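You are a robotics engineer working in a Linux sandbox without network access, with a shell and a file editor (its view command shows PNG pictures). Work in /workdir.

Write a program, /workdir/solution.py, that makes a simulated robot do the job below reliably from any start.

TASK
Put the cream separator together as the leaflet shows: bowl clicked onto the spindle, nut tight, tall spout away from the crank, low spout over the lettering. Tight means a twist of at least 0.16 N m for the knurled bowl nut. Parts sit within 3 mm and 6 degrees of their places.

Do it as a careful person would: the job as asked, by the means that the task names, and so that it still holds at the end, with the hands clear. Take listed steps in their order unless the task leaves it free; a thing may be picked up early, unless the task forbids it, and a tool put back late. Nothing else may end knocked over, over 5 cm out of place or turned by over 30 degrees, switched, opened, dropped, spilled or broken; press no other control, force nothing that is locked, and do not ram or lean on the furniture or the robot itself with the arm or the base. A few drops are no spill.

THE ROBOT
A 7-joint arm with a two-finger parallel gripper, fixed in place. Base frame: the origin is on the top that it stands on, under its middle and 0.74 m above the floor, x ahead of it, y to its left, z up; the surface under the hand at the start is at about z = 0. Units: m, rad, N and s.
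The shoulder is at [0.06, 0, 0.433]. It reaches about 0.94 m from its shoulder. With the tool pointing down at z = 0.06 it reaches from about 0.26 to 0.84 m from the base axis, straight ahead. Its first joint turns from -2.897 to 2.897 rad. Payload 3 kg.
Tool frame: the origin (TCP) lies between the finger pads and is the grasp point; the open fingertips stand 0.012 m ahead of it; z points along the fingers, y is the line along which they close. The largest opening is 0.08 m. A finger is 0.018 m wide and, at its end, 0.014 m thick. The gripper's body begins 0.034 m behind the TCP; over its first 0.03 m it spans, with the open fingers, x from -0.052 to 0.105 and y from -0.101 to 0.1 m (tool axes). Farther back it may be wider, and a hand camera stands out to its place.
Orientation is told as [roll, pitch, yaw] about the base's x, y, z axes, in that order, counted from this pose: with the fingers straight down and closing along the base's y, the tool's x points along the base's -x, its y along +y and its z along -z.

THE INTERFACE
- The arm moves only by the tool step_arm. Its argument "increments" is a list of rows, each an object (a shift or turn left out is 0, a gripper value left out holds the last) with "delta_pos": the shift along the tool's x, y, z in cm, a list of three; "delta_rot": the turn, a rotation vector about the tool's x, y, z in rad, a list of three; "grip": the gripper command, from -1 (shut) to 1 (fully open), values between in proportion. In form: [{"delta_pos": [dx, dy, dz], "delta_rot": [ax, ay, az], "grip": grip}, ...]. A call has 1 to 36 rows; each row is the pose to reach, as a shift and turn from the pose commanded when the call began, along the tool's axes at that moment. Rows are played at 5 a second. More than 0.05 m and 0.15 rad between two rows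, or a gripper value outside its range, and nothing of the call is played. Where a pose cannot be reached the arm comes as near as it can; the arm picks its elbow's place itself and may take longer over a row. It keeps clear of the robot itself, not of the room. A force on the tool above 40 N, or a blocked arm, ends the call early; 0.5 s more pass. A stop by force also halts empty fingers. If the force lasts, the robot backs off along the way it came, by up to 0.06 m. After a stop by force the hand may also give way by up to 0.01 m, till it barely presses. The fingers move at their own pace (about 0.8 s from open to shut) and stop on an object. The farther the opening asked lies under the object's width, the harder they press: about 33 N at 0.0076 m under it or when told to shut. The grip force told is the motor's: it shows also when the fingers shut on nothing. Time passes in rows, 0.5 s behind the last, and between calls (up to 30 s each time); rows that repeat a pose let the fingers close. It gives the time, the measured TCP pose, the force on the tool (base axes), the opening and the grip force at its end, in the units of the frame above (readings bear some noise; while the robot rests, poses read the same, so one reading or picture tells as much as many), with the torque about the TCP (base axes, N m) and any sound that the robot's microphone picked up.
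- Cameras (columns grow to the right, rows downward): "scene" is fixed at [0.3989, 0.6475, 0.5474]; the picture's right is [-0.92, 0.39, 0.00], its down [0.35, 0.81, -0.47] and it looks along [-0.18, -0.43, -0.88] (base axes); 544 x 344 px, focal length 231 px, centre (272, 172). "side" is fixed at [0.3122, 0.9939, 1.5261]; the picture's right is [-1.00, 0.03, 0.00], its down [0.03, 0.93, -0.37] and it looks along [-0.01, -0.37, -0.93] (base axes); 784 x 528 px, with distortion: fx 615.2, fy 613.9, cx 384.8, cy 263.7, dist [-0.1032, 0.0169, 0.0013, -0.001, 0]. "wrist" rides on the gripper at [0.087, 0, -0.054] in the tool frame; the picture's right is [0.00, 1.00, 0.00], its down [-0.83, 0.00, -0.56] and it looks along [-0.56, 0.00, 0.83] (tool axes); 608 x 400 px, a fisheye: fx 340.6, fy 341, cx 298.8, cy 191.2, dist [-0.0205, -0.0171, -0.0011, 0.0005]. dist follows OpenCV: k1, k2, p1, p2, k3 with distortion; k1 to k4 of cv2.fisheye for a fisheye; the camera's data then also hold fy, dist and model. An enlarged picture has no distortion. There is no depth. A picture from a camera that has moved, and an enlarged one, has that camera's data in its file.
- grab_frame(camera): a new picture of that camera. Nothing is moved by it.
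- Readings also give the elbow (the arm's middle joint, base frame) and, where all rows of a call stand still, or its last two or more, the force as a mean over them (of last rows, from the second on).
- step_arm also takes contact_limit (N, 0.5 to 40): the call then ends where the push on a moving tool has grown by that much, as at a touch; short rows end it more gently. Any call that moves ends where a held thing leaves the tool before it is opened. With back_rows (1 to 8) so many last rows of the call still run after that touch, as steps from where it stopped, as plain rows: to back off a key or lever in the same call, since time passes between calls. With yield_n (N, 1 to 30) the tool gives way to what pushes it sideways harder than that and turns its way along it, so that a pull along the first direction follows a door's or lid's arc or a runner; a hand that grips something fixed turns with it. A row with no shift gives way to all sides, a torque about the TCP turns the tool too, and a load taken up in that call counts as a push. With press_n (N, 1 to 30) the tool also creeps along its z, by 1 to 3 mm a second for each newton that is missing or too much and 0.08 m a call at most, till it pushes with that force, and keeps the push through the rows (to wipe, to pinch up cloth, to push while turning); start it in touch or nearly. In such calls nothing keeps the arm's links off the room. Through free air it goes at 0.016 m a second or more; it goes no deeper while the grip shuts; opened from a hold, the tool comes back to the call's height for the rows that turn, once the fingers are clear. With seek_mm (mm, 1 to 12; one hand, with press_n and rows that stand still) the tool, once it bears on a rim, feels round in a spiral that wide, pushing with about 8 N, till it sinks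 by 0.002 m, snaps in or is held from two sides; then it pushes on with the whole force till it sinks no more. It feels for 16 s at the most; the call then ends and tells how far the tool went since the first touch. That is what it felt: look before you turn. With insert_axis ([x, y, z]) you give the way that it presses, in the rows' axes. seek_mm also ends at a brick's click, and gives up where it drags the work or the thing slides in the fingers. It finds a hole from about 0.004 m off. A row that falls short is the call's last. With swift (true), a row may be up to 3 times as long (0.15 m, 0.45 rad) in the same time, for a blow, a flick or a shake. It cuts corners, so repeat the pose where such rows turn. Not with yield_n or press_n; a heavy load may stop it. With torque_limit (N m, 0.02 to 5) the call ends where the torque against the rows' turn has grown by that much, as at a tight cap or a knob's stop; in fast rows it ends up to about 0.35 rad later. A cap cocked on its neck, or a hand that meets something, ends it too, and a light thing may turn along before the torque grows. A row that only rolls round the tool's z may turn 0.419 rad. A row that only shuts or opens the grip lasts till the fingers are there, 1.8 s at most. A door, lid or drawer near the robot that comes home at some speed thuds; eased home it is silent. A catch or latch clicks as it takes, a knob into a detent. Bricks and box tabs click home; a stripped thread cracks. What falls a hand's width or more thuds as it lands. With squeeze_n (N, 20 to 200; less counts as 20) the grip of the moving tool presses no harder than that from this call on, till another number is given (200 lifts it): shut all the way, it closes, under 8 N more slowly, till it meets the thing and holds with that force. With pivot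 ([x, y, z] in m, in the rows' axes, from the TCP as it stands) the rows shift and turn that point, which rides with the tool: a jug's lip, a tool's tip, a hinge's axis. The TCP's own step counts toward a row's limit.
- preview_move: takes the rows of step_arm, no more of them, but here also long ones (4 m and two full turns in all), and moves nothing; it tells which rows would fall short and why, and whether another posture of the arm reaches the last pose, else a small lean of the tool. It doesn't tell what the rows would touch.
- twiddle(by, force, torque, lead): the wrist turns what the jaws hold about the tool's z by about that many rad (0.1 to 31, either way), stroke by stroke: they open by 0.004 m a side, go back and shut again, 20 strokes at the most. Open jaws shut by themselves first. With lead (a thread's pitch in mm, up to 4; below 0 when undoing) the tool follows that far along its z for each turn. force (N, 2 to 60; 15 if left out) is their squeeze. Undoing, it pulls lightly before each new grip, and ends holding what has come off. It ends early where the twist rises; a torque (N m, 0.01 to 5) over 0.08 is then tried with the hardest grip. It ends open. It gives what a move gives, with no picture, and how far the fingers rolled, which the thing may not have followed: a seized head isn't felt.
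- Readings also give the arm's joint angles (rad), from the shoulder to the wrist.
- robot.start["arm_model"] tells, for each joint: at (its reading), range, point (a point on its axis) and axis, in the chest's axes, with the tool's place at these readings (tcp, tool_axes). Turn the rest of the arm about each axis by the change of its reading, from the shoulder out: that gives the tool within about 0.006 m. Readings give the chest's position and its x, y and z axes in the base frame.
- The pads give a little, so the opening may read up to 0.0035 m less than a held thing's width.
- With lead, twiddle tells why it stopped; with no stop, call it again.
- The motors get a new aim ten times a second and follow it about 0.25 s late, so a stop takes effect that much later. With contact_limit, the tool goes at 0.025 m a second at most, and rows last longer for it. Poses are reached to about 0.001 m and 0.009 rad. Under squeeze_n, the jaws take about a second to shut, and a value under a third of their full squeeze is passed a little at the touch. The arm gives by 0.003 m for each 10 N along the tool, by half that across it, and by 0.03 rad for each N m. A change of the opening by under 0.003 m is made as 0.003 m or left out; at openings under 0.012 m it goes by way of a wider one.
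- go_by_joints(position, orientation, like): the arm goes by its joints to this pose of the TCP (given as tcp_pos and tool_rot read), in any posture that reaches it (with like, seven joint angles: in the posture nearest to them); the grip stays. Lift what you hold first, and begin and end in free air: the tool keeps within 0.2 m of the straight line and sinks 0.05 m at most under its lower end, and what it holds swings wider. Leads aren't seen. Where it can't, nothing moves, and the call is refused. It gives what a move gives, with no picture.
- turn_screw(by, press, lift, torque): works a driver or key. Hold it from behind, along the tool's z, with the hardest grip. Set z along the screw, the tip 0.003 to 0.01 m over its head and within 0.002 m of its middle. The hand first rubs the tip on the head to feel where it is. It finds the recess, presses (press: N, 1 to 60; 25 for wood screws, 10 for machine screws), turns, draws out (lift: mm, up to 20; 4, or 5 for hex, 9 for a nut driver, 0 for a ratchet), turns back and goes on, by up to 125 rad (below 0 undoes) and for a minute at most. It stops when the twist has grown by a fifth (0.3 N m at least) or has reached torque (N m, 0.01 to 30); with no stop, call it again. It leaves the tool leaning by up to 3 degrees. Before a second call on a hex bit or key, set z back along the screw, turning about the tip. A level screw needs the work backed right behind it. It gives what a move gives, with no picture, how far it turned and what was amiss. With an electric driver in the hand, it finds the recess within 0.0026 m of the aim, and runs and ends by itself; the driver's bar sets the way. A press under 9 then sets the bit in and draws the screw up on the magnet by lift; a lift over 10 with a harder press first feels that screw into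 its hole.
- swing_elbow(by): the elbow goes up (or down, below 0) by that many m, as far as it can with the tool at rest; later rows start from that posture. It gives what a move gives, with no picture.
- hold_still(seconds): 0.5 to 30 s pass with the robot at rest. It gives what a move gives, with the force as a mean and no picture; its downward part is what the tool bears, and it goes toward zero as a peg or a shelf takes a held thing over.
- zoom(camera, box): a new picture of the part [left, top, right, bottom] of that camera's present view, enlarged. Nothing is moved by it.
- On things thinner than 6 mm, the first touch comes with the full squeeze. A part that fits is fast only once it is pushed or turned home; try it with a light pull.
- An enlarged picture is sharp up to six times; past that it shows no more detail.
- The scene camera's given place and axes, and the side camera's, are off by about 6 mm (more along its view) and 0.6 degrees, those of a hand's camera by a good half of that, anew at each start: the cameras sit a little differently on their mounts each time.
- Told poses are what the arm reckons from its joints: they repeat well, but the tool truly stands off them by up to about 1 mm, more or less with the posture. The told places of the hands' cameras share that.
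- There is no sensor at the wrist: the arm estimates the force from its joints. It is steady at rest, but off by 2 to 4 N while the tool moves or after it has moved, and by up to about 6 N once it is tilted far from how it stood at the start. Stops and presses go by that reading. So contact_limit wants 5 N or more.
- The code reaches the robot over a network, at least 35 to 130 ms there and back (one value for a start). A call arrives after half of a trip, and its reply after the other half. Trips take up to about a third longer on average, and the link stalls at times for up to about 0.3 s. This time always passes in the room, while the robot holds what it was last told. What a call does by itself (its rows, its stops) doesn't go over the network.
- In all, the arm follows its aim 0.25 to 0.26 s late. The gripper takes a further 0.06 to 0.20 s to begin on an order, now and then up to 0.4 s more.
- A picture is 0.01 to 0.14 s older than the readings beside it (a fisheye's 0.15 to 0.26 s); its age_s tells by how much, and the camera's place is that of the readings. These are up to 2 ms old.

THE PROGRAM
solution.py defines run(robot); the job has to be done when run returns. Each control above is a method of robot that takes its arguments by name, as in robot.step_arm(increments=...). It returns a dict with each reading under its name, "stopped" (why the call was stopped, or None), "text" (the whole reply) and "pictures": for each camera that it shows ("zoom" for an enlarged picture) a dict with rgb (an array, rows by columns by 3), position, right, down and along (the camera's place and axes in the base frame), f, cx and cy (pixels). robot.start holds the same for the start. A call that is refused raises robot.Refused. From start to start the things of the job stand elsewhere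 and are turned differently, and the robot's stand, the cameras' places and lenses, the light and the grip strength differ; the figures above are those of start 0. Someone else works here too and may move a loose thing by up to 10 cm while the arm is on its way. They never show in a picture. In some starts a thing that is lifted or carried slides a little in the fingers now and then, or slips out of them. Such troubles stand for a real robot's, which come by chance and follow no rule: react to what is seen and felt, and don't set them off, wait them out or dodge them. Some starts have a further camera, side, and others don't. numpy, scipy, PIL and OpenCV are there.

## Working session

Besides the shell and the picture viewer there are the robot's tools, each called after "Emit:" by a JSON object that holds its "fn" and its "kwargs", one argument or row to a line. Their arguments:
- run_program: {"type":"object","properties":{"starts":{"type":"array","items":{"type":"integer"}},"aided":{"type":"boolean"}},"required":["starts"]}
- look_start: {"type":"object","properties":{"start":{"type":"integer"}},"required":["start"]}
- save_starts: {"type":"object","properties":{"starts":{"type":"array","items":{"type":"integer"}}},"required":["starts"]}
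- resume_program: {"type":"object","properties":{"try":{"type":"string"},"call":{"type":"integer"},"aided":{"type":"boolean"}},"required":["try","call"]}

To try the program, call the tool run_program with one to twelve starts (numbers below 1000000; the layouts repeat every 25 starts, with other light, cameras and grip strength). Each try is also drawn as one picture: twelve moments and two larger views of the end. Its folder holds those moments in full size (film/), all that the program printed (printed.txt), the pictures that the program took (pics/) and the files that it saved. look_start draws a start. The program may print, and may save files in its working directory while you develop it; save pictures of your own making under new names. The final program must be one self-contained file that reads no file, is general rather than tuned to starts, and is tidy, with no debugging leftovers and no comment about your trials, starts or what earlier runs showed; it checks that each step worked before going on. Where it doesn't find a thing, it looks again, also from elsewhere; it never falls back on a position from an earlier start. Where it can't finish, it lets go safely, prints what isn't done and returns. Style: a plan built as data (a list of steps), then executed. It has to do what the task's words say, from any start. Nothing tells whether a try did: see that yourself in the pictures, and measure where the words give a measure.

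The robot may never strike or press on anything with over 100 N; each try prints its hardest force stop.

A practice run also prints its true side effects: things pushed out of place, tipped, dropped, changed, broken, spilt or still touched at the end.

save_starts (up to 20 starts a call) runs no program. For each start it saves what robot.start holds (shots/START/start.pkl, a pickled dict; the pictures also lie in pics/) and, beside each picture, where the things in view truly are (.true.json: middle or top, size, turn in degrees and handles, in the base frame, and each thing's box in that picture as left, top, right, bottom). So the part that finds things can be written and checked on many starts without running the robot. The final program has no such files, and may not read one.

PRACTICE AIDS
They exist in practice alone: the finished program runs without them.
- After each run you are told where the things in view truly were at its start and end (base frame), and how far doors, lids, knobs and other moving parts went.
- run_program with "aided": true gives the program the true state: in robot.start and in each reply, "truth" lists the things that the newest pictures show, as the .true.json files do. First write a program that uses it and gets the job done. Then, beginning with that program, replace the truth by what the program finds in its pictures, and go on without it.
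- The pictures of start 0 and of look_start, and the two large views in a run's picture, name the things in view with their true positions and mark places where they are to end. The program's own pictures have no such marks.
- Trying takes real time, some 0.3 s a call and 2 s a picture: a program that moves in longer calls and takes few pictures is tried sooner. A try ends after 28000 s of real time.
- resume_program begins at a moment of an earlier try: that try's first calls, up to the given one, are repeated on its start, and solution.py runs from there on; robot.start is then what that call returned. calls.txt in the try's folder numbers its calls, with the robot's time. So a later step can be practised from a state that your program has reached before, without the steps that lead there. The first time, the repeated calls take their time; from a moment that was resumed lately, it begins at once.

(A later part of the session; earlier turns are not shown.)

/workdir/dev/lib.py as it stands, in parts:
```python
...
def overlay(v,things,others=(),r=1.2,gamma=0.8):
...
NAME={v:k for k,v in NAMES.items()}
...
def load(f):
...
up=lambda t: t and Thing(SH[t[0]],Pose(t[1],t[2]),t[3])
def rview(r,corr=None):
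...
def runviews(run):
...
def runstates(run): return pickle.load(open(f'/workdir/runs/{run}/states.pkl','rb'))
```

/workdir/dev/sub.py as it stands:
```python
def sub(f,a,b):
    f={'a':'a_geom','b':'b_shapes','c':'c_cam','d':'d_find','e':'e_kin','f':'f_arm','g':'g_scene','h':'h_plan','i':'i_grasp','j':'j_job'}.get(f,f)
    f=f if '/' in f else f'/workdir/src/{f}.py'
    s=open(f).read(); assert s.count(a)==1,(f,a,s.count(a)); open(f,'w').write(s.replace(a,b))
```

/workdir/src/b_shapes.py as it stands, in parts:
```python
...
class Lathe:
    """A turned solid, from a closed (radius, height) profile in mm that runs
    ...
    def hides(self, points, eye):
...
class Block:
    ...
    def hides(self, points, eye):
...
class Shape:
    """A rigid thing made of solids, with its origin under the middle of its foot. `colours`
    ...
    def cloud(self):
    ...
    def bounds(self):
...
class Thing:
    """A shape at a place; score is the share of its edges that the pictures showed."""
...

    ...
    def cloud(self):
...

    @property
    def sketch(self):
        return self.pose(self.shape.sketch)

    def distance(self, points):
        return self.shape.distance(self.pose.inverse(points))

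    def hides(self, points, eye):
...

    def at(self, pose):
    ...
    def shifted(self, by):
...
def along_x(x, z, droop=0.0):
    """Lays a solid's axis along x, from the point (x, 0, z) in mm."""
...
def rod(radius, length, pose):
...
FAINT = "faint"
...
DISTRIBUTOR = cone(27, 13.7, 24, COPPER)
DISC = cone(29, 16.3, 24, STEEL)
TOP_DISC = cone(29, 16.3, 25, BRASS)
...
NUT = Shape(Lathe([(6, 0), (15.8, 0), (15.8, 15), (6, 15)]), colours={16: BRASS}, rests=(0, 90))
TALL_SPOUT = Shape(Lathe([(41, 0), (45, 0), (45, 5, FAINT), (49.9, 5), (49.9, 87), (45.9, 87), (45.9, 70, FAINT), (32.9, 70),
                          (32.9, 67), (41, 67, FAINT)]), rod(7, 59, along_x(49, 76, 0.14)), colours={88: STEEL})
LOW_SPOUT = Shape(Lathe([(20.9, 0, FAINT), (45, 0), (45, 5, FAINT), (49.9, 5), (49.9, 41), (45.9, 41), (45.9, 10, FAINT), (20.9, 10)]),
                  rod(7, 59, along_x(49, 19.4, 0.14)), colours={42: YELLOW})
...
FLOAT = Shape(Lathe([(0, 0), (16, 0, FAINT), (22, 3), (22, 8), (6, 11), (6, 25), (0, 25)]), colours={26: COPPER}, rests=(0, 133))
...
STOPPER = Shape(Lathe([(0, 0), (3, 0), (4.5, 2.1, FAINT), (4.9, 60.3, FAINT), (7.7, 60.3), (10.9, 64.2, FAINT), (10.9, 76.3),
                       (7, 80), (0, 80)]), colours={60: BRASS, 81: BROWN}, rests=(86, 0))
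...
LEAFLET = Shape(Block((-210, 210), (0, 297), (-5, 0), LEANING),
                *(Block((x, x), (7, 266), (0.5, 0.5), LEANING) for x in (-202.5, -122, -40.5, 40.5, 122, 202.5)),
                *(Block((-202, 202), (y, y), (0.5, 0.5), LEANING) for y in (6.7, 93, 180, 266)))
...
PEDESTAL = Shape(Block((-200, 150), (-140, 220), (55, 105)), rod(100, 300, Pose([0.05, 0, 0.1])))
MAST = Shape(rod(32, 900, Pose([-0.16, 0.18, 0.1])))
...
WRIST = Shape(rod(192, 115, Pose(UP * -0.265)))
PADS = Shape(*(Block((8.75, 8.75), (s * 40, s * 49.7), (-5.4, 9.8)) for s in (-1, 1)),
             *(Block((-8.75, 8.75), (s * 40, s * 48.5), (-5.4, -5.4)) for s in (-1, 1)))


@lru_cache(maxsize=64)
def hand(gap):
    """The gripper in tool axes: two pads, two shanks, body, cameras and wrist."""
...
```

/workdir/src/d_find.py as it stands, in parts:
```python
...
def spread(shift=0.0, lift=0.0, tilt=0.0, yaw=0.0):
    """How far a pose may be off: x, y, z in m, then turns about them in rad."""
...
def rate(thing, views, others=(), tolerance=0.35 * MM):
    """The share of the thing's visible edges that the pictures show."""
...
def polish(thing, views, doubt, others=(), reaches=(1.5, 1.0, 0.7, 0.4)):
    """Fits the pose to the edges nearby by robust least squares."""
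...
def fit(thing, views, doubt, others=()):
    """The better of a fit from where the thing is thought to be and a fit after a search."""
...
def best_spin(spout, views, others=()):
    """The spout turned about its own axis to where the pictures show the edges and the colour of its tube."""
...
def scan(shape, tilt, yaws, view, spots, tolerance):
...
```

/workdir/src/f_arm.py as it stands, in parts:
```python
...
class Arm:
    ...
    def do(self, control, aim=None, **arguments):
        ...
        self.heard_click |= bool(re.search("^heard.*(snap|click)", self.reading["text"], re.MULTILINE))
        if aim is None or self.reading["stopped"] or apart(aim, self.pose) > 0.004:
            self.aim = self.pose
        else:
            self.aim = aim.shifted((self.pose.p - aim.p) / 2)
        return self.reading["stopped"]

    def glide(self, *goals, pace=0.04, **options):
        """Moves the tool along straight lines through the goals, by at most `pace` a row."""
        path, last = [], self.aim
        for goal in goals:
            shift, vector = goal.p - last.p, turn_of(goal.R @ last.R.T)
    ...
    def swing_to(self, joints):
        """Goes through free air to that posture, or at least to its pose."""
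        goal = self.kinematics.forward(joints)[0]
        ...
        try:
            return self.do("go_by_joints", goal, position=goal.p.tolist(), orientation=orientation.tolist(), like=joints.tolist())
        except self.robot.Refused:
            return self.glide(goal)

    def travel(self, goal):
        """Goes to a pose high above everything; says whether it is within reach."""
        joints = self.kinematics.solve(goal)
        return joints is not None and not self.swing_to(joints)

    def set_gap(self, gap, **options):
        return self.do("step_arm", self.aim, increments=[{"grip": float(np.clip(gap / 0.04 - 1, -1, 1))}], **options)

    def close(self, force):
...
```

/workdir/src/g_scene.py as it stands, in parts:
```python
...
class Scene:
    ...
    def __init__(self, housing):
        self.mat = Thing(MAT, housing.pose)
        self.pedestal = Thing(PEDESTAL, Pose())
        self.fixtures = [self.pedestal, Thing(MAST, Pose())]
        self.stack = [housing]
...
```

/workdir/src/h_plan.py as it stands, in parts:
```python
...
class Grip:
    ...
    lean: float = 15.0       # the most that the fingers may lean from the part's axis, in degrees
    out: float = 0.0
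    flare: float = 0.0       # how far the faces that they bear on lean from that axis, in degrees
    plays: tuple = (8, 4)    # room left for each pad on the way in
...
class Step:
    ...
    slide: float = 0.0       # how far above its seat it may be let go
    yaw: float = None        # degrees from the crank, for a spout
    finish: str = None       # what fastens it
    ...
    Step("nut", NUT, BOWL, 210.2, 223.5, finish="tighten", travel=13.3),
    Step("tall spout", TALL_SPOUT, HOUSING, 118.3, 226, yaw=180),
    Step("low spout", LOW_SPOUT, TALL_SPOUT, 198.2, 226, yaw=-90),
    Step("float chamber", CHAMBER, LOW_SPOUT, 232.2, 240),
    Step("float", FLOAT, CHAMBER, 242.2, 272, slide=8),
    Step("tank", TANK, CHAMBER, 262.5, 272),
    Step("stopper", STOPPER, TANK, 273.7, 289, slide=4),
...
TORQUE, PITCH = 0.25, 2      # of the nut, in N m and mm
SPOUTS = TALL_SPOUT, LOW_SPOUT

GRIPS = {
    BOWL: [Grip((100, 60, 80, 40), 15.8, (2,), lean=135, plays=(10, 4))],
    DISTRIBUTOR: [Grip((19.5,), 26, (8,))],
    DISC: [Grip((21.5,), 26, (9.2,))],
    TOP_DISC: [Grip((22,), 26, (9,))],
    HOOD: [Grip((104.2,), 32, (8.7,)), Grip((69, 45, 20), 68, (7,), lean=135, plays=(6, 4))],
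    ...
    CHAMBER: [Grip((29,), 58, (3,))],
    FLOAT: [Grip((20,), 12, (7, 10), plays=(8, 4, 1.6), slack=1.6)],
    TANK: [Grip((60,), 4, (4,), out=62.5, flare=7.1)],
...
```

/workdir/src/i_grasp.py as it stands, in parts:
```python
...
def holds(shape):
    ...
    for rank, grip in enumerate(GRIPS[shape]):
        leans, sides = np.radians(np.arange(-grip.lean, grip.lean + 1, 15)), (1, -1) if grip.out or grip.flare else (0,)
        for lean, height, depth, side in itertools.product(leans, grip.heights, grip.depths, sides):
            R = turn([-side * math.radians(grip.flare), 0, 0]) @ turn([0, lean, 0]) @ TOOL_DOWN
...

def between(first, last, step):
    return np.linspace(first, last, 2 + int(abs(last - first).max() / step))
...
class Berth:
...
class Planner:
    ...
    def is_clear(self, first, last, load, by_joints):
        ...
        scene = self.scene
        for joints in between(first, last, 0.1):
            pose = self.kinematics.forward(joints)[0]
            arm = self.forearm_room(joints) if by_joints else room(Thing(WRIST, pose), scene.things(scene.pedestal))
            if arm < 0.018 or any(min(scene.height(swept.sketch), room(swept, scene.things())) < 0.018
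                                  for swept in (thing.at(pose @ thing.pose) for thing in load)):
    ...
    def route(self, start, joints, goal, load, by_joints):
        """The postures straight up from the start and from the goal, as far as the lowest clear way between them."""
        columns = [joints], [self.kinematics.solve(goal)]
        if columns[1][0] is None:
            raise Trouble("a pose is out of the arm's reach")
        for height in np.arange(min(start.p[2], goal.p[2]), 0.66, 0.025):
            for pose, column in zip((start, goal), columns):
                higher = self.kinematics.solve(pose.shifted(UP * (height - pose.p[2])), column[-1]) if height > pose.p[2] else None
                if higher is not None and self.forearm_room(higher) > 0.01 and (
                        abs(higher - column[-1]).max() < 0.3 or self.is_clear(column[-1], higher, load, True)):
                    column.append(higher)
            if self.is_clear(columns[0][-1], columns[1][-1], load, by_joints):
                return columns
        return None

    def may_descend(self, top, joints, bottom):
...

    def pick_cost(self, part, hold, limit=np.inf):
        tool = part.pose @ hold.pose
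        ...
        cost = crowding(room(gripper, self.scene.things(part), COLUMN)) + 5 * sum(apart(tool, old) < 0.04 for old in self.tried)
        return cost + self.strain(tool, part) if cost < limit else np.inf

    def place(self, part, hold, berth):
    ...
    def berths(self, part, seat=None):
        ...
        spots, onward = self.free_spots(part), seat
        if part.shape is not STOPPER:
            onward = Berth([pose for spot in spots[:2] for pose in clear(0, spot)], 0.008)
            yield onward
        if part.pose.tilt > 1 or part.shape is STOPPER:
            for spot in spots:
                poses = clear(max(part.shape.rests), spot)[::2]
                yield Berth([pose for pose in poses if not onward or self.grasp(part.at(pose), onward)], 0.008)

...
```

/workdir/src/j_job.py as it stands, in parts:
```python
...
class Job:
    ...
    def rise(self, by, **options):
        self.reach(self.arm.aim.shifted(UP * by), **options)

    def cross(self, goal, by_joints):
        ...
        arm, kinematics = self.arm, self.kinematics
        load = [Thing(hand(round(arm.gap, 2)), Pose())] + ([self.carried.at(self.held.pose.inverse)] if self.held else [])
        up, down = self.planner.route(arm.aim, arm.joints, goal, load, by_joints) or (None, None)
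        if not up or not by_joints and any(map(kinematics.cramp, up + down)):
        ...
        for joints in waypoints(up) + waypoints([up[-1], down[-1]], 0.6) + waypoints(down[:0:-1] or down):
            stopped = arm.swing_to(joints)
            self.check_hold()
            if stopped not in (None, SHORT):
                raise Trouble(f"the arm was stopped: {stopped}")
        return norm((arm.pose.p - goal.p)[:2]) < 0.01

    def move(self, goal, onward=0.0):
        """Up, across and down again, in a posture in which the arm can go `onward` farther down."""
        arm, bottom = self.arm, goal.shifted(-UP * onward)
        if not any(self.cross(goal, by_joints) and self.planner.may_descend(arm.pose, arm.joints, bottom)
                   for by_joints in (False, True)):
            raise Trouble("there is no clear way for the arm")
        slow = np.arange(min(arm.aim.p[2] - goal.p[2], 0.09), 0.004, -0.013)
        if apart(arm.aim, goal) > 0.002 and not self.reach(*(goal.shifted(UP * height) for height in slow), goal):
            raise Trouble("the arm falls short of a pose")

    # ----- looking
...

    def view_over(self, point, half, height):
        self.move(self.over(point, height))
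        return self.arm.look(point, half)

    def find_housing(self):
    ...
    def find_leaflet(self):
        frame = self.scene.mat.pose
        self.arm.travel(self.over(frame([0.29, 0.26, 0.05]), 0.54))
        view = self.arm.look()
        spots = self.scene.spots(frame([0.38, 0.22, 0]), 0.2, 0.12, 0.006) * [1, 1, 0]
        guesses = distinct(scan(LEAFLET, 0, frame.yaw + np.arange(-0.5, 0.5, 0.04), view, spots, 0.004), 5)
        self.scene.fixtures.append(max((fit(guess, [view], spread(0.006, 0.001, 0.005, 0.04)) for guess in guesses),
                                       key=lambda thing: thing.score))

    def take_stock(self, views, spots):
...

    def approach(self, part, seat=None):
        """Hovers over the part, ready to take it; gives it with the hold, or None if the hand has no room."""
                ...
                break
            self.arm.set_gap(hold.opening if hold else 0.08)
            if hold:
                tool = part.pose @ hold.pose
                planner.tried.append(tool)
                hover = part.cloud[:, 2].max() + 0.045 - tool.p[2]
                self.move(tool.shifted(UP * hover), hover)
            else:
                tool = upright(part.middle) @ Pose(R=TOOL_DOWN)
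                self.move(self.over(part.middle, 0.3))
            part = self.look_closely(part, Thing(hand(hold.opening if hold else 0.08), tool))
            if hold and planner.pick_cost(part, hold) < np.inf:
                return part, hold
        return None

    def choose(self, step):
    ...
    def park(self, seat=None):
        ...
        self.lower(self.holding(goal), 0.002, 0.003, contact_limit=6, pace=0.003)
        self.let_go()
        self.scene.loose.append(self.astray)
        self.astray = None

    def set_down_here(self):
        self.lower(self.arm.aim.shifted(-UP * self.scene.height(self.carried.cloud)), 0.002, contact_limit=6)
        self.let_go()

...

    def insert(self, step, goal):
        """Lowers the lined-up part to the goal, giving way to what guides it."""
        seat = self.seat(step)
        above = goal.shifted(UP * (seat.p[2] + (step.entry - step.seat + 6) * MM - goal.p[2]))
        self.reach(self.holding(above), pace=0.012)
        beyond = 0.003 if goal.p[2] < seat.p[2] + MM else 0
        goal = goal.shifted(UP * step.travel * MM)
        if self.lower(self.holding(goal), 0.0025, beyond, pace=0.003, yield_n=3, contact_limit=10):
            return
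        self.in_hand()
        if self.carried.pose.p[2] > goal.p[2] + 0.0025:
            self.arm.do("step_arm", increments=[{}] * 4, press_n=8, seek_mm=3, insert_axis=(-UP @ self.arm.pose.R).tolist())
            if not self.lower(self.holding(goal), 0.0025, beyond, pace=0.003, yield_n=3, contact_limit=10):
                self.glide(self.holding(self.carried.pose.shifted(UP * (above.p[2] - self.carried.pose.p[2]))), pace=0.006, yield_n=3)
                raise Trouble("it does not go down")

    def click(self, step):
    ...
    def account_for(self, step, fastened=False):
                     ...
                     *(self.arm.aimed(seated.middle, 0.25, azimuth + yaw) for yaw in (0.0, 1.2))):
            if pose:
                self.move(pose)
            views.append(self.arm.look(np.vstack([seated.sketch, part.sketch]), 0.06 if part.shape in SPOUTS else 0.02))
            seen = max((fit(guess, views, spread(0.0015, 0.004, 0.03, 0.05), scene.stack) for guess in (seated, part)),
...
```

```bash
cd /workdir && grep -E "#39[1-6] " runs/024_start14/printed.txt | cut -c1-200;  grep -E "#36[0-8] " runs/024_start17/printed.txt | cut -c1-420; grep -h "out of reach" runs/024_start8/printed.txt | cut -c1-500; grep -h "twid" runs/024_start3/printed.txt | cut -c1-520
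```

```text
    #391 step2  t866.7 p[-34.5 -54.4 342.9] e[-0.9 0.3 1.0]r13 j0.24,0.14 F[0.9 -1.1 -2.4] g3.6/30 
    #392 step7 {'yield_n': 3, 'contact_limit': 10} t868.7 p[-34.5 -55.8 327.2] e[0.1 1.1 4.0]r14 j0.25,0.14 F[1.5 -1.4 6.0] g3.6/30 
    #393 step1  t870.2 p[-34.5 -55.6 327.5] e[-0.0 1.0 4.3]r13 j0.25,0.14 F[1.0 -1.1 -0.6] g9.2/0 
    #394 step4  t871.5 p[-34.4 -53.8 378.7] e[-1.2 0.0 0.5]r13 j0.24,0.14 F[-0.3 -1.9 -0.1] g9.2/0 
    #395 step1  t872.3 p[-34.5 -56.5 382.9] e[-0.6 0.7 1.0]r13 j0.24,0.14 F[-0.6 -1.6 -0.8] g9.2/0 
    #396 step1  t873.7 p[-34.5 -56.5 382.6] e[-0.6 0.7 0.7]r13 j0.24,0.14 F[-0.9 -1.8 -0.7] g69.6/0 
    #360 step3 {'yield_n': 3, 'contact_limit': 10} t778.3 p[39.6 -28.7 207.8] e[0.0 0.0 0.0]r0 j0.07,0.28 F[0.2 0.4 3.1] g2.7/44 stopped in row 3: touch
    #361 step3 {'yield_n': 3, 'contact_limit': 10} t779.5 p[39.1 -30.7 207.2] e[0.0 0.0 0.0]r0 j0.07,0.28 F[0.8 -0.3 1.6] g2.7/44 stopped in row 3: touch
    #363 step4 {'press_n': 8, 'seek_mm': 3, 'insert_axis': [0.2609440448548686, -0.0337804896288186, 0.9647627086362829]} t797.5 p[41.0 -31.0 201.7] e[0.4 1.9 -5.5]r90 j0.07,0.23 F[4.9 3.5 7.2] g2.7/44 the tool went since the first touch: [0.0001, 0.002, -0.0049]
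    #364 step1 {'yield_n': 3, 'contact_limit': 10} t798.3 p[41.1 -31.1 201.3] e[0.4 2.0 -3.9]r89 j0.07,0.23 F[5.5 1.8 11.3] g2.7/44 
    #365 step1  t800.6 p[41.1 -31.3 201.8] e[0.6 2.0 -3.4]r92 j0.07,0.23 F[1.4 0.8 1.6] g9.4/0 
    #366 step4  t802.0 p[40.6 -28.4 251.7] e[1.0 2.5 -8.4]r91 j0.08,0.21 F[1.9 0.7 1.4] g9.4/0 
    #367 step1  t802.8 p[41.1 -31.2 255.8] e[1.2 2.8 -8.9]r88 j0.08,0.22 F[2.0 1.0 1.2] g9.4/0 
    #368 step1  t804.2 p[41.1 -31.2 255.8] e[1.2 2.8 -8.9]r88 j0.08,0.22 F[2.1 1.1 1.3] g70.6/0 
    #23 step15  t39.0 p[241.3 175.7 451.7] e[112.2 4.8 -54.8]r534 j-0.64,-0.31 F[-1.1 1.9 -3.3] g80.1/0 out of reach, approached as far as the arm can: row 12 (row 12: the arm would meet the robot's body; short by 0.029 m and 0.122 rad)
    #311 twid0 {'by': 25, 'force': 20, 'torque': 0.25, 'lead': 2} t641.8 p[0.5 0.4 230.8] e[0.0 0.0 0.0]r0 j0.21,0.04 F[-2.3 -0.4 1.1] g48.8/0 fingers rolled: 18.151 strokes: 7
    #312 twid0 {'by': 25, 'force': 20, 'torque': 0.25, 'lead': 2} t704.5 p[0.2 0.1 225.5] e[0.0 0.0 0.0]r0 j0.22,0.03 F[-3.9 -0.2 1.0] g48.8/0 fingers rolled: 15.708 strokes: 6
    #313 twid0 {'by': 25, 'force': 20, 'torque': 0.25, 'lead': 2} t741.4 p[0.8 0.5 223.8] e[0.0 0.0 0.0]r0 j0.17,0.01 F[-2.9 -1.0 0.8] g48.8/0 fingers rolled: 5.358 strokes: 4 stopped: the twist at the wrist rose to the torque asked for
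```

```bash
cd /workdir && cat > tmp/s34.py <<'EOF'
exec(open('/workdir/dev/lib.py').read())
data=pickle.load(open('/workdir/tmp/spins.pkl','rb'))
for SHAPE,z0 in ((TALL_SPOUT,76),(LOW_SPOUT,19.4)):
    cup=Shape(SHAPE.solids[0]); items=[]
    for run,r,t,others,c in data:
        t=up(t); name=NAME[t.shape]
        if t.shape is not SHAPE or [x for x in r['truth'] if x['name']==name][0]['tilt']>0 or not run.startswith(('022','024')): continue
        others=[up(o) for o in others]; v=rview(r); t=best_spin(t,[v],others)
        free=polish(Thing(cup,t.pose),[v],spread(0.002,0.002,0.04),others)
        p=upright(t.pose.p,t.pose.yaw); p=p.shifted(t.pose([0,0,SHAPE.bounds[1][2]])-p([0,0,SHAPE.bounds[1][2]]))
        q=polish(Thing(SHAPE,p),[v],spread(0.002,0.001,0,0.02),others)
        print(run,r['call'],'axis in own frame whole',np.round(np.degrees(t.pose.inverse.R@UP)[:2],1),'cup only',np.round(np.degrees(free.pose.inverse.R@UP)[:2],1),round(t.score,2),round(free.score,2))
        items.append((v,q.pose,others))
    items=items[:14]
    def make(x): return Shape(Lathe([(0,0),(x[0],0,FAINT),(x[1],x[2]),(0,x[2])],along_x(49,x[3],x[4]/50)))
    x=np.array([7,7,59,z0,7.0]); f=lambda x:np.mean([rate(Thing(make(x),p),[v],[*o,Thing(cup,p)],0.4*MM) for v,p,o in items]); best=f(x); print('start',best)
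    for st in (2,1,0.5,0.25):
        for it in range(4):
            imp=False
            for i in range(5):
                for d in (-st,st):
                    y=x.copy(); y[i]+=d; s=f(y)
                    if s>best+1e-4: best,x,imp=s,y,True
            if not imp: break
    print(x,best)
EOF
python3 tmp/s34.py
```

```text
022_start0 57 axis in own frame whole [0.1 0.6] cup only [0.1 0.6] 0.82 0.86
022_start0 469 axis in own frame whole [-0.9 -0.3] cup only [ 0.  -0.3] 0.88 0.91
022_start1 389 axis in own frame whole [-0.9  0.8] cup only [-0.1  1. ] 0.88 0.9
022_start14 57 axis in own frame whole [1.7 0.6] cup only [1.7 0.6] 0.81 0.87
022_start16 57 axis in own frame whole [-1.  -1.6] cup only [-0.7 -1.7] 0.83 0.85
022_start16 503 axis in own frame whole [-1.1 -0.4] cup only [ 0.1 -0.4] 0.87 0.9
022_start8 447 axis in own frame whole [-0.8 -0.1] cup only [ 0. -0.] 0.87 0.9
022_start8 450 axis in own frame whole [0.1 0. ] cup only [0.1 0. ] 0.83 0.87
022_start8 453 axis in own frame whole [ 0. -0.] cup only [ 0. -0.] 0.85 0.88
024_start14 38 axis in own frame whole [1.7 0.4] cup only [1.7 0.4] 0.81 0.87
024_start14 295 axis in own frame whole [-0.9 -0.8] cup only [-0.2 -0.8] 0.86 0.91
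024_start14 297 axis in own frame whole [-0.1  0.1] cup only [-0.1  0.1] 0.83 0.88
024_start14 299 axis in own frame whole [-0.   0.2] cup only [-0.1  0.2] 0.82 0.83
024_start14 322 axis in own frame whole [-0.9  0.8] cup only [-0.3  0.8] 0.89 0.91
024_start17 395 axis in own frame whole [-1.1  0.2] cup only [-0.1  0.2] 0.87 0.89
024_start3 357 axis in own frame whole [-1.1  0.2] cup only [-0.1  0.1] 0.88 0.91
024_start6 38 axis in own frame whole [0.7 1.6] cup only [0.8 1.6] 0.82 0.87
024_start9 472 axis in own frame whole [-1.  0.] cup only [ 0.1 -0. ] 0.89 0.91
start 0.4925832275215295
[ 8.25  6.75 57.75 76.25  6.5 ] 0.644733746729185
022_start0 54 axis in own frame whole [ 0.  -0.3] cup only [-0.1 -0.2] 0.84 0.88
022_start0 492 axis in own frame whole [-0.1 -0.3] cup only [-0.4 -0.2] 0.8 0.82
022_start1 55 axis in own frame whole [-0.2 -1.6] cup only [-0.7 -1.6] 0.8 0.82
022_start1 405 axis in own frame whole [0.2 0.4] cup only [-0.6  0.3] 0.81 0.83
022_start1 427 axis in own frame whole [-0.4  0.9] cup only [-0.8  1. ] 0.75 0.77
022_start1 430 axis in own frame whole [-0.3  0. ] cup only [-0.2 -0. ] 0.82 0.82
022_start1 433 axis in own frame whole [-0.2  0.1] cup only [-0.1  0.1] 0.82 0.85
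022_start1 455 axis in own frame whole [-0.3  0.6] cup only [-0.9  0.9] 0.76 0.78
022_start14 54 axis in own frame whole [0.1 0.3] cup only [0.1 0.3] 0.82 0.83
022_start16 54 axis in own frame whole [ 0.1 -0.4] cup only [-0.1 -0.3] 0.86 0.88
022_start16 527 axis in own frame whole [-0.1 -0.5] cup only [-0.4 -0.3] 0.82 0.85
022_start17 51 axis in own frame whole [-0.   0.1] cup only [-0.5 -0. ] 0.8 0.85
022_start3 54 axis in own frame whole [0. 0.] cup only [-0.1  0.1] 0.81 0.83
022_start8 55 axis in own frame whole [ 0.1 -0.2] cup only [-0.2 -0.1] 0.84 0.86
022_start9 54 axis in own frame whole [ 0.1 -0.2] cup only [-0.1 -0.1] 0.83 0.86
024_start14 36 axis in own frame whole [0.1 0.3] cup only [-0.7  0.3] 0.8 0.83
024_start14 341 axis in own frame whole [-0.1 -0.5] cup only [ 0.1 -0.4] 0.74 0.77
024_start17 36 axis in own frame whole [-0.  0.] cup only [-0.6 -0.1] 0.8 0.85
024_start17 417 axis in own frame whole [-0.1 -0.5] cup only [-0.1 -0.7] 0.81 0.83
024_start3 36 axis in own frame whole [0.  0.1] cup only [-0.2  0.1] 0.8 0.84
024_start3 379 axis in own frame whole [-0.1  0. ] cup only [-0.3  0.1] 0.82 0.85
024_start6 36 axis in own frame whole [0.1 0.3] cup only [-0.5  0.3] 0.77 0.8
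024_start9 37 axis in own frame whole [ 0.1 -0.1] cup only [-0.2 -0. ] 0.85 0.88
024_start9 491 axis in own frame whole [-0.  -0.2] cup only [-0.2 -0.1] 0.81 0.83
start 0.5634286506647016
[ 8.75  7.   59.   18.9   6.75] 0.725467794268613
```

```bash
cd /workdir && cp -r src tmp/src_v024 && python3 - <<'EOF'
import sys; sys.path.insert(0,'dev')
from sub import sub
sub('b','rod(7, 59, along_x(49, 76, 0.14))','tube(76.2)')
sub('b','''(45.9, 10, FAINT), (20.9, 10)]),
                  rod(7, 59, along_x(49, 19.4, 0.14))''','''(45.9, 10, FAINT), (20.9, 10)]),
                  tube(19)''')
sub('b','''def cone(radius''','''def tube(height):
    return Lathe([(0, 0), (8.5, 0, FAINT), (6.85, 58.3), (0, 58.3)], along_x(49, height, 0.133))


def cone(radius''')
EOF
sed -i 's/^    items=items\[:14\]/    continue/' tmp/s34.py; python3 tmp/s34.py | awk '{print $1,$2,$8,$9,$10,$(NF-1)}' | column -c 200
```

```text
bash: column: command not found
```

```bash
cd /workdir && python3 tmp/s34.py | sed 's/axis in own frame whole//; s/cup only.*\] / /' | paste - - | cut -c1-120
```

```text
022_start0 57  [-0.1  0.7]  0.85 0.86	022_start0 469  [-0.5 -0.3]  0.91 0.91
022_start1 389  [-0.4  0.8]  0.9 0.9	022_start14 57  [1.7 0.6]  0.84 0.87
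022_start16 57  [-0.5 -0.4]  0.86 0.84	022_start16 503  [-0.5 -0.5]  0.9 0.9
022_start8 447  [-0.4 -0.1]  0.91 0.9	022_start8 450  [0.1 0. ]  0.84 0.87
022_start8 453  [ 0. -0.]  0.86 0.88	024_start14 38  [1.7 0.4]  0.83 0.87
024_start14 295  [-0.4 -0.7]  0.9 0.91	024_start14 297  [-0.2  0.1]  0.84 0.89
024_start14 299  [-0.1  0.2]  0.83 0.83	024_start14 322  [-0.4  0.8]  0.9 0.91
024_start17 395  [-0.4  0.1]  0.9 0.9	024_start3 357  [-0.5  0.1]  0.91 0.91
024_start6 38  [0.6 1.7]  0.85 0.87	024_start9 472  [-0.3  0. ]  0.91 0.91
022_start0 54  [ 0.4 -0.4]  0.88 0.88	022_start0 492  [ 0.6 -0.3]  0.82 0.82
022_start1 55  [ 0.6 -1.4]  0.84 0.81	022_start1 405  [ 0.9 -0.2]  0.84 0.84
022_start1 427  [ 0.3 -0.8]  0.79 0.78	022_start1 430  [ 0.1 -0. ]  0.83 0.83
022_start1 433  [ 0.1 -0. ]  0.85 0.85	022_start1 455  [ 0.4 -0.6]  0.8 0.79
022_start14 54  [ 0.8 -0.8]  0.85 0.83	022_start16 54  [ 0.7 -0.6]  0.88 0.89
022_start16 527  [ 0.5 -0.7]  0.84 0.85	022_start17 51  [ 0.7 -0.4]  0.84 0.85
022_start3 54  [ 0.7 -0.3]  0.84 0.83	022_start8 55  [ 0.7 -0.5]  0.87 0.86
022_start9 54  [ 0.7 -0.4]  0.87 0.87	024_start14 36  [ 0.8 -1.1]  0.86 0.84
024_start14 341  [ 0.4 -0.3]  0.78 0.77	024_start17 36  [ 0.7 -0.4]  0.84 0.84
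024_start17 417  [ 0.5 -0.6]  0.84 0.83	024_start3 36  [ 0.7 -0.5]  0.84 0.83
024_start3 379  [ 0.5 -0.3]  0.86 0.86	024_start6 36  [ 0.8 -0.2]  0.81 0.8
024_start9 37  [ 0.4 -0.2]  0.88 0.88	024_start9 491  [ 0.6 -0.5]  0.83 0.83
```

```bash
cd /workdir && sed -i 's/tube(76.2)/tube(75.7)/; s/tube(19)/tube(19.6)/' src/b_shapes.py && python3 tmp/s34.py | sed 's/axis in own frame whole//; s/cup only.*\] / /' | awk '{$1="";$2="";printf "%s |",$0}' | cut -c1-1400
```

```text
  [-0.1 0.7] 0.86 0.86 |  [-0.3 -0.3] 0.91 0.91 |  [-0.1 0.9] 0.9 0.9 |  [1.7 0.5] 0.84 0.87 |  [-0.3 -0.5] 0.86 0.83 |  [-0.3 -0.5] 0.9 0.9 |  [-0.2 -0.1] 0.9 0.9 |  [0.1 0. ] 0.84 0.87 |  [ 0. -0.] 0.86 0.88 |  [1.7 0.4] 0.83 0.87 |  [-0.1 -0.8] 0.9 0.91 |  [-0.2 0.1] 0.84 0.89 |  [-0.1 0.2] 0.84 0.83 |  [-0.1 0.8] 0.91 0.91 |  [-0.2 0.1] 0.9 0.9 |  [-0.3 0.1] 0.91 0.91 |  [0.6 1.7] 0.85 0.86 |  [-0.2 -0. ] 0.91 0.91 |  [ 0.5 -0.4] 0.88 0.88 |  [ 0.3 -0.3] 0.83 0.82 |  [ 0.4 -1.5] 0.84 0.81 |  [0.7 0.1] 0.84 0.83 |  [ 0.1 -0.8] 0.79 0.77 |  [-0.2 -0. ] 0.83 0.83 |  [-0.1 0. ] 0.86 0.86 |  [ 0.2 -0.6] 0.81 0.79 |  [ 0.6 -0.4] 0.86 0.84 |  [ 0.5 -0.6] 0.89 0.89 |  [ 0.3 -0.6] 0.85 0.85 |  [ 0.5 -0.3] 0.85 0.85 |  [ 0.5 -0.4] 0.84 0.83 |  [ 0.5 -0.5] 0.88 0.87 |  [ 0.5 -0.4] 0.88 0.86 |  [ 0.6 -0.2] 0.85 0.82 |  [ 0.2 -0.3] 0.78 0.77 |  [ 0.5 -0.4] 0.85 0.84 |  [ 0.3 -0.5] 0.85 0.83 |  [ 0.5 -0.4] 0.85 0.84 |  [ 0.3 -0.1] 0.86 0.86 |  [0.6 0.1] 0.82 0.81 |  [ 0.5 -0.2] 0.89 0.87 |  [ 0.4 -0.5] 0.84 0.83 |
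```

```bash
cd /workdir && sed -i 's/tube(19.6)/tube(20)/' src/b_shapes.py && python3 - <<'EOF'
import sys; sys.path.insert(0,'dev')
from sub import sub
# ---- arm
sub('f','''        if aim is None or self.reading["stopped"] or apart(aim, self.pose) > 0.004:
            self.aim = self.pose
        else:
            self.aim = aim.shifted((self.pose.p - aim.p) / 2)
''','''        if aim is None or self.reading["stopped"]:
            self.aim = self.pose
        elif aim is self.aim or "yield_n" in arguments:
            self.aim = aim
        else:
            self.aim = self.pose if apart(aim, self.pose) > 0.004 else aim.shifted((self.pose.p - aim.p) / 2)
''')
sub('f','''    @property
    def gap(self):''','''    @property
    def here(self):
        """The aim, moved to where the tool is, which may have given way to something."""
        return Pose(self.pose.p, self.aim.R)

    @property
    def gap(self):''')
sub('f','path, last = [], self.aim\n','path, last = [], self.here\n')
sub('f','''        """Goes through free air to that posture, or at least to its pose."""''','''        """Goes through free air to that posture."""''')
sub('f','''        try:
            return self.do("go_by_joints", goal, position=goal.p.tolist(), orientation=orientation.tolist(), like=joints.tolist())
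        except self.robot.Refused:
            return self.glide(goal)
''','''        return self.do("go_by_joints", goal, position=goal.p.tolist(), orientation=orientation.tolist(), like=joints.tolist())
''')
sub('f','''        return joints is not None and not self.swing_to(joints)
''','''        try:
            return joints is not None and not self.swing_to(joints)
        except self.robot.Refused:
            return False
''')
# ---- scene
sub('g','''        self.pedestal = Thing(PEDESTAL, Pose())
        self.fixtures = [self.pedestal, Thing(MAST, Pose())]''','''        self.pedestal, self.mast = Thing(PEDESTAL, Pose()), Thing(MAST, Pose())
        self.fixtures = [self.pedestal, self.mast]''')
# ---- plan
sub('h','''    out: float = 0.0
''','''    least: float = 0.0       # and the least
    out: float = 0.0
''')
sub('h','''    yaw: float = None ''','''    nests: bool = False      # whether its foot goes into a rim, rather than over a stem or down a hole
    yaw: float = None ''')
sub('h','''118.3, 226, yaw=180)''','''118.3, 226, nests=True, yaw=180)''')
sub('h','''198.2, 226, yaw=-90)''','''198.2, 226, nests=True, yaw=-90)''')
sub('h','''232.2, 240)''','''232.2, 240, nests=True)''')
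sub('h','''262.5, 272)''','''262.5, 272, nests=True)''')
sub('h','''SPOUTS = TALL_SPOUT, LOW_SPOUT
''','''SPOUTS = TALL_SPOUT, LOW_SPOUT
SQUAT = DISTRIBUTOR, DISC, TOP_DISC, NUT, FLOAT      # these fall back on their feet when let go at a slant
''')
sub('h','''[Grip((19.5,), 26, (8,))]''','''[Grip((19.5,), 26, (8,)), Grip((1,), 54, (3, 7), lean=180, least=75)]''')
sub('h','''[Grip((21.5,), 26, (9.2,))]''','''[Grip((21.5,), 26, (9.2,)), Grip((1,), 58, (3, 7), lean=180, least=75)]''')
sub('h','''[Grip((22,), 26, (9,))]''','''[Grip((22,), 26, (9,)), Grip((1,), 58, (3, 7), lean=180, least=75)]''')
sub('h','''plays=(8, 4, 1.6), slack=1.6)],''','''plays=(8, 4, 1.6), slack=1.6), Grip((5.5,), 44, (3, 7), lean=180, least=75)],''')
sub('b','''@lru_cache(maxsize=64)''','''EYE = np.array([0.087, 0, -0.054])       # the hand's camera in tool axes


@lru_cache(maxsize=64)''')
sub('b','''(-5.4, -5.4)) for s in (-1, 1)))


EYE''','''(-5.4, -5.4)) for s in (-1, 1)))
EYE''')
# ---- planner
sub('i','''        leans, sides = np.radians(np.arange(-grip.lean, grip.lean + 1, 15)), (1, -1) if grip.out or grip.flare else (0,)
''','''        leans = [math.radians(lean) for lean in np.arange(-grip.lean, grip.lean + 1, 15) if abs(lean) >= grip.least]
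        sides = (1, -1) if grip.out or grip.flare else (0,)
''')
sub('i','''        for joints in between(first, last, 0.1):
            pose = self.kinematics.forward(joints)[0]
            arm = self.forearm_room(joints) if by_joints else room(Thing(WRIST, pose), scene.things(scene.pedestal))
''','''        for k, joints in enumerate(between(first, last, 0.1)):
            pose, left = self.kinematics.forward(joints)[0], scene.mast if k < 2 else None
            arm = self.forearm_room(joints, left) if by_joints else room(Thing(WRIST, pose), scene.things(scene.pedestal))
''')
sub('i','''        columns = [joints], [self.kinematics.solve(goal)]
        if columns[1][0] is None:
            raise Trouble("a pose is out of the arm's reach")
        for height in np.arange(min(start.p[2], goal.p[2]), 0.66, 0.025):
            for pose, column in zip((start, goal), columns):
                higher = self.kinematics.solve(pose.shifted(UP * (height - pose.p[2])), column[-1]) if height > pose.p[2] else None
                if higher is not None and self.forearm_room(higher) > 0.01 and (
                        abs(higher - column[-1]).max() < 0.3 or self.is_clear(column[-1], higher, load, True)):
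                    column.append(higher)
            if self.is_clear(columns[0][-1], columns[1][-1], load, by_joints):
                return columns
        return None
''','''        columns, judged = ([joints], [self.kinematics.solve(goal)]), 0
        if columns[1][0] is None or self.forearm_room(columns[1][0]) < 0.01:
            return None
        for height in np.arange(min(start.p[2], goal.p[2]), 0.66, 0.025):
            for pose, column in zip((start, goal), columns):
                higher = self.kinematics.solve(pose.shifted(UP * (height - pose.p[2])), column[-1]) if height > pose.p[2] else None
                if higher is not None and abs(higher[2]) < max(1, abs(column[0][2])) and self.forearm_room(higher) > 0.01 and (
                        abs(higher - column[-1]).max() < 0.3 or self.is_clear(column[-1], higher, load, True)):
                    column.append(higher)
            if judged < sum(map(len, columns)) and self.is_clear(columns[0][-1], columns[1][-1], load, by_joints):
                return columns
            judged = sum(map(len, columns))
        return None

    def detour(self, start, joints, goal, load):
        """A pose beside the stack by way of which the goal can be reached, or None."""
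        vias = [Pose(self.scene.mat.pose(0.2 * heading(angle) + 0.25 * UP), end.R) for angle in circle(8) for end in (start, goal)]
        for via in sorted(vias, key=lambda via: norm(via.p - start.p) + norm(via.p - goal.p)):
            first = self.route(start, joints, via, load, True)
            if first and self.route(via, first[1][0], goal, load, True):
                return via
        return None
''')
sub('i','''    def pick_cost(self, part, hold, limit=np.inf):''','''    def in_sight(self, part, hold):
        """Whether the hand's camera sees the part while the hand hovers to take it so."""
        points, eye = thinned(part.cloud, 20), hover(part, hold)(EYE)
        hidden = [other.hides(points, eye) for other in self.scene.things(part) if norm(other.middle - eye) < other.shape.radius + 0.15]
        return np.any(hidden, 0).mean() < 0.4

    def pick_cost(self, part, hold, limit=np.inf):''')
sub('i','''        return cost + self.strain(tool, part) if cost < limit else np.inf
''','''        return cost + self.strain(tool, part) + 3 * (not self.in_sight(part, hold)) if cost < limit else np.inf
''')
sub('i','''def between(first''','''def hover(part, hold):
    """The tool's pose straight above that hold, with the fingers clear of the part."""
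    tool = part.pose @ hold.pose
    return tool.shifted(UP * (part.cloud[:, 2].max() + 0.045 - tool.p[2]))


def between(first''')
sub('i','''        if part.shape is not STOPPER:
            onward = Berth([pose for spot in spots[:2] for pose in clear(0, spot)], 0.008)
            yield onward
        if part.pose.tilt > 1 or part.shape is STOPPER:
            for spot in spots:
                poses = clear(max(part.shape.rests), spot)[::2]
''','''        for tilt in () if part.shape is STOPPER else (0, 0.6) if part.shape in SQUAT else (0,):
            onward = Berth([pose for spot in spots[:2] for pose in clear(tilt, spot)], 0.008)
            yield onward
        if part.pose.tilt > 1 or part.shape is STOPPER:
            for spot in spots:
                poses = clear(max(part.shape.rests[:2]), spot)[::2]
''')
# ---- job
sub('j','self.reach(self.arm.aim.shifted(UP * by), **options)','self.reach(self.arm.here.shifted(UP * by), **options)')
sub('j','''    @property
    def remaining(self):''','''    @property
    def load(self):
        """The hand and what it holds, in tool axes."""
        return [Thing(hand(round(self.arm.gap, 2)), Pose())] + ([self.carried.at(self.held.pose.inverse)] if self.held else [])

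    @property
    def remaining(self):''')
sub('j','''        load = [Thing(hand(round(arm.gap, 2)), Pose())] + ([self.carried.at(self.held.pose.inverse)] if self.held else [])
        up, down = self.planner.route(arm.aim, arm.joints, goal, load, by_joints)''','''        up, down = self.planner.route(arm.aim, arm.joints, goal, self.load, by_joints)''')
sub('j','''            stopped = arm.swing_to(joints)
''','''            try:
                stopped = arm.swing_to(joints)
            except arm.robot.Refused:
                stopped = arm.glide(kinematics.forward(joints)[0])
''')
sub('j','''    def move(self, goal, onward=0.0):
        """Up, across and down again, in a posture in which the arm can go `onward` farther down."""
        arm, bottom = self.arm, goal.shifted(-UP * onward)
        if not any(self.cross(goal, by_joints) and self.planner.may_descend(arm.pose, arm.joints, bottom)
                   for by_joints in (False, True)):
            raise Trouble("there is no clear way for the arm")
        slow = np.arange(min(arm.aim.p[2] - goal.p[2], 0.09), 0.004, -0.013)
        if apart(arm.aim, goal) > 0.002 and not self.reach(*(goal.shifted(UP * height) for height in slow), goal):
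            raise Trouble("the arm falls short of a pose")
''','''    def gets_to(self, goal, onward=0.0):
        """Goes up, across and down again, in a posture in which the arm can go `onward` farther down."""
        arm, planner = self.arm, self.planner

        def arrives(by_joints):
            return self.cross(goal, by_joints) and planner.may_descend(arm.pose, arm.joints, goal.shifted(-UP * onward))

        if not arrives(False) and not arrives(True):
            via = planner.detour(arm.aim, arm.joints, goal, self.load)
            if not (via and self.cross(via, True) and arrives(True)):
                return False
        slow = np.arange(min(arm.aim.p[2] - goal.p[2], 0.09), 0.004, -0.013)
        return apart(arm.aim, goal) < 0.002 or self.reach(*(goal.shifted(UP * height) for height in slow), goal)

    def move(self, goal, onward=0.0):
        if not self.gets_to(goal, onward):
            raise Trouble("there is no clear way for the arm")
''')
sub('j','''    def view_over(self, point, half, height):
        self.move(self.over(point, height))
        return self.arm.look(point, half)
''','''    def move_over(self, point, height):
        """Takes the camera over the point, or to one side of it where the arm can't get there."""
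        pose, outward = self.over(point, height), heading(self.kinematics.azimuth(point))
        if not any(self.gets_to(pose.turned(outward * lean, point)) for lean in (0, 0.3, -0.3, 0.55, -0.55)):
            raise Trouble("the arm finds no place to look from")

    def view_over(self, point, half, height):
        self.move_over(point, height)
        return self.arm.look(point, half)
''')
sub('j','''        frame = self.scene.mat.pose
        self.arm.travel(self.over(frame([0.29, 0.26, 0.05]), 0.54))
        view = self.arm.look()
        spots = self.scene.spots(frame([0.38, 0.22, 0]), 0.2, 0.12, 0.006) * [1, 1, 0]
        guesses = distinct(scan(LEAFLET, 0, frame.yaw + np.arange(-0.5, 0.5, 0.04), view, spots, 0.004), 5)
        self.scene.fixtures.append(max((fit(guess, [view], spread(0.006, 0.001, 0.005, 0.04)) for guess in guesses),
                                       key=lambda thing: thing.score))
''','''        """Finds where the leaflet stands behind the mat, so that the arm can keep off it."""
        frame = self.scene.mat.pose
        spots = self.scene.spots(frame([0, 0.22, 0]), 0.6, 0.12, 0.006) * [1, 1, 0]
        for x, y in ((0.29, 0.26), (0.35, 0.1), (-0.29, 0.26), (-0.35, 0.1)):
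            self.rise(max(0.0, 0.42 - self.arm.pose.p[2]))
            self.move_over(frame([x, y, 0.05]), 0.54)
            view, near = self.arm.look(), spots[abs(frame.inverse(spots)[:, 0] - x) < 0.3]
            guesses = distinct(scan(LEAFLET, 0, frame.yaw + np.arange(-0.5, 0.5, 0.04), view, near, 0.004), 5)
            fits = [fit(guess, [view], spread(0.006, 0.001, 0.005, 0.04)) for guess in guesses]
            if fits and max(thing.score for thing in fits) > 0.4:
                return self.scene.fixtures.append(max(fits, key=lambda thing: thing.score))
''')
sub('j','''            self.arm.set_gap(hold.opening if hold else 0.08)
            if hold:
                tool = part.pose @ hold.pose
                planner.tried.append(tool)
                hover = part.cloud[:, 2].max() + 0.045 - tool.p[2]
                self.move(tool.shifted(UP * hover), hover)
            else:
                tool = upright(part.middle) @ Pose(R=TOOL_DOWN)
                self.move(self.over(part.middle, 0.3))
            part = self.look_closely(part, Thing(hand(hold.opening if hold else 0.08), tool))
            if hold and planner.pick_cost(part, hold) < np.inf:
                return part, hold
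        return None
''','''            gripper = Thing(hand(hold.opening), part.pose @ hold.pose) if hold else Thing(hand(0.08), Pose(part.middle, TOOL_DOWN))
            planner.tried.append(gripper.pose)
            self.arm.set_gap(hold.opening if hold else 0.08)
            in_sight = hold and planner.in_sight(part, hold)
            if in_sight:
                self.hover_at(part, hold)
            else:
                self.move_over(part.middle, 0.3)
            part = self.look_closely(part, gripper)
            if hold and planner.pick_cost(part, hold) < np.inf:
                if not in_sight:
                    self.hover_at(part, hold)
                return part, hold
        return None
''')
sub('j','''    def approach(self, part, seat=None):''','''    def hover_at(self, part, hold):
        above = hover(part, hold)
        self.move(above, above.p[2] - (part.pose @ hold.pose).p[2])

    def approach(self, part, seat=None):''')
sub('j','''        self.let_go()
        self.scene.loose.append(self.astray)
        self.astray = None
''','''        self.let_go()
        part, self.astray = self.astray, None
        if abs(part.shape.rests - part.pose.tilt).min() < 0.3:
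            self.scene.loose.append(part)
        else:
            self.look_round(part.middle)
''')
sub('j','''    def insert(self, step, goal):
        """Lowers the lined-up part to the goal, giving way to what guides it."""
        seat = self.seat(step)
        above = goal.shifted(UP * (seat.p[2] + (step.entry - step.seat + 6) * MM - goal.p[2]))
        self.reach(self.holding(above), pace=0.012)
        beyond = 0.003 if goal.p[2] < seat.p[2] + MM else 0
        goal = goal.shifted(UP * step.travel * MM)
        if self.lower(self.holding(goal), 0.0025, beyond, pace=0.003, yield_n=3, contact_limit=10):
            return
        self.in_hand()
        if self.carried.pose.p[2] > goal.p[2] + 0.0025:
            self.arm.do("step_arm", increments=[{}] * 4, press_n=8, seek_mm=3, insert_axis=(-UP @ self.arm.pose.R).tolist())
            if not self.lower(self.holding(goal), 0.0025, beyond, pace=0.003, yield_n=3, contact_limit=10):
                self.glide(self.holding(self.carried.pose.shifted(UP * (above.p[2] - self.carried.pose.p[2]))), pace=0.006, yield_n=3)
                raise Trouble("it does not go down")
''','''    def ease_down(self, goal, beyond=0.0):
        """Lowers the part to the goal's height, giving way to what guides it; says whether it got there."""
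        return self.lower(self.holding(goal), 0.0025, beyond, pace=0.003, yield_n=3, contact_limit=10)

    def thread_on(self, step, goal):
        """Lowers a part over a stem or down a hole, and feels for the way if it catches."""
        beyond = 0.003 if goal.p[2] < self.seat(step).p[2] + MM else 0
        goal = goal.shifted(UP * step.travel * MM)
        if self.ease_down(goal, beyond):
            return True
        self.in_hand()
        if self.carried.pose.p[2] < goal.p[2] + 0.0025:
            return True
        self.arm.do("step_arm", increments=[{}] * 4, press_n=8, seek_mm=3, insert_axis=(-UP @ self.arm.pose.R).tolist())
        return self.ease_down(goal, beyond)

    def nest(self, goal):
        """Works a wide part in small circles into the rim under it, and centres it over the housing."""
        circles = [goal.shifted(0.0013 * heading(k) + UP * height) for k, height in enumerate(np.linspace(0.01, 0.003, 24))]
        centred = goal.shifted((self.scene.mat.pose.p - goal.p) * [1, 1, 0] + UP * 0.003)
        if not self.ease_down(goal.shifted(UP * 0.011)) or self.glide(*map(self.holding, circles + [centred]), contact_limit=12):
            return False
        self.ease_down(goal, 0.002)
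        self.in_hand()
        return self.carried.pose.tilt < 0.035 and self.carried.pose.p[2] < goal.p[2] + 0.0025

    def insert(self, step, goal):
        """Lowers the lined-up part to the goal, or else lifts it off again."""
        above = goal.shifted(UP * (self.seat(step).p[2] + (step.entry - step.seat + 6) * MM - goal.p[2]))
        self.reach(self.holding(above), pace=0.012)
        if not (self.nest(goal) if step.nests else self.thread_on(step, goal)):
            self.glide(self.arm.here.shifted(UP * (above.p[2] - self.carried.pose.p[2])), pace=0.006, yield_n=3)
            raise Trouble("it does not go down")
''')
sub('j','''            if pose:
                self.move(pose)
''','''            if pose:
                self.gets_to(pose)
''')
EOF
grep -h -A1 "  survey" runs/02[2-4]*/printed.txt | grep LEAF
```

```text
     LEAFLET [347.7 234.7 -14.5] tilt 0.6 yaw 5 s0.71
     LEAFLET [573.0 225.9 -14.9] tilt 0.2 yaw 18 s0.42
     LEAFLET [407.5 216.5 -14.4] tilt 0.6 yaw -6 s0.63
     LEAFLET [351.0 197.9 -14.1] tilt 0.5 yaw 3 s0.67
     LEAFLET [346.7 247.4 -15.1] tilt 0.2 yaw -8 s0.66
     LEAFLET [319.3 195.0 -14.1] tilt 0.5 yaw -5 s0.60
     LEAFLET [423.2 221.3 -13.6] tilt 1.1 yaw 2 s0.71
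     LEAFLET [423.2 221.3 -13.6] tilt 1.1 yaw 2 s0.71
     LEAFLET [423.2 221.3 -13.6] tilt 1.1 yaw 2 s0.71
     LEAFLET [423.2 221.3 -13.6] tilt 1.1 yaw 2 s0.71
     LEAFLET [423.2 221.3 -13.6] tilt 1.1 yaw 2 s0.71
     LEAFLET [423.2 221.3 -13.6] tilt 1.1 yaw 2 s0.71
     LEAFLET [423.2 221.3 -13.6] tilt 1.1 yaw 2 s0.71
     LEAFLET [423.2 221.3 -13.6] tilt 1.1 yaw 2 s0.71
     LEAFLET [423.2 221.3 -13.6] tilt 1.1 yaw 2 s0.71
     LEAFLET [423.2 221.3 -13.6] tilt 1.1 yaw 2 s0.71
     LEAFLET [423.2 221.3 -13.6] tilt 1.1 yaw 2 s0.71
     LEAFLET [423.2 221.3 -13.6] tilt 1.1 yaw 2 s0.71
     LEAFLET [423.2 221.3 -13.6] tilt 1.1 yaw 2 s0.71
     LEAFLET [423.2 221.3 -13.6] tilt 1.1 yaw 2 s0.71
     LEAFLET [325.3 254.0 -15.6] tilt 0.5 yaw 1 s0.68
     LEAFLET [326.5 208.3 -14.9] tilt 0.1 yaw 8 s0.58
     LEAFLET [371.8 171.0 -13.7] tilt 0.6 yaw 4 s0.46
     LEAFLET [408.0 217.1 -14.2] tilt 0.6 yaw -6 s0.62
     LEAFLET [345.7 245.6 -14.6] tilt 0.5 yaw -8 s0.66
     LEAFLET [319.2 193.5 -13.9] tilt 0.6 yaw -4 s0.60
     LEAFLET [326.6 207.0 -14.0] tilt 0.6 yaw 8 s0.58
     LEAFLET [328.2 252.4 -12.8] tilt 1.0 yaw 1 s0.69
```

```bash
cd /workdir && cat > tmp/s35.py <<'EOF'
exec(open('/workdir/dev/lib.py').read())
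fs=[]
for run in ('022_start1','022_start8'):
    V=runviews(run); S=runstates(run)[0]; L=up(S['fixtures'][-1])
    r=[r for r in V if r['pic'].get('model')=='fisheye'][1]; v=rview(r)
    cv2.imwrite(f'tmp/l_{run}.png',overlay(v,[L])); fs.append(f'tmp/l_{run}.png')
cv2.imwrite('tmp/o.png',np.hstack([cv2.imread(f) for f in fs]))
EOF
python3 tmp/s35.py
```

```text
(no output)
```

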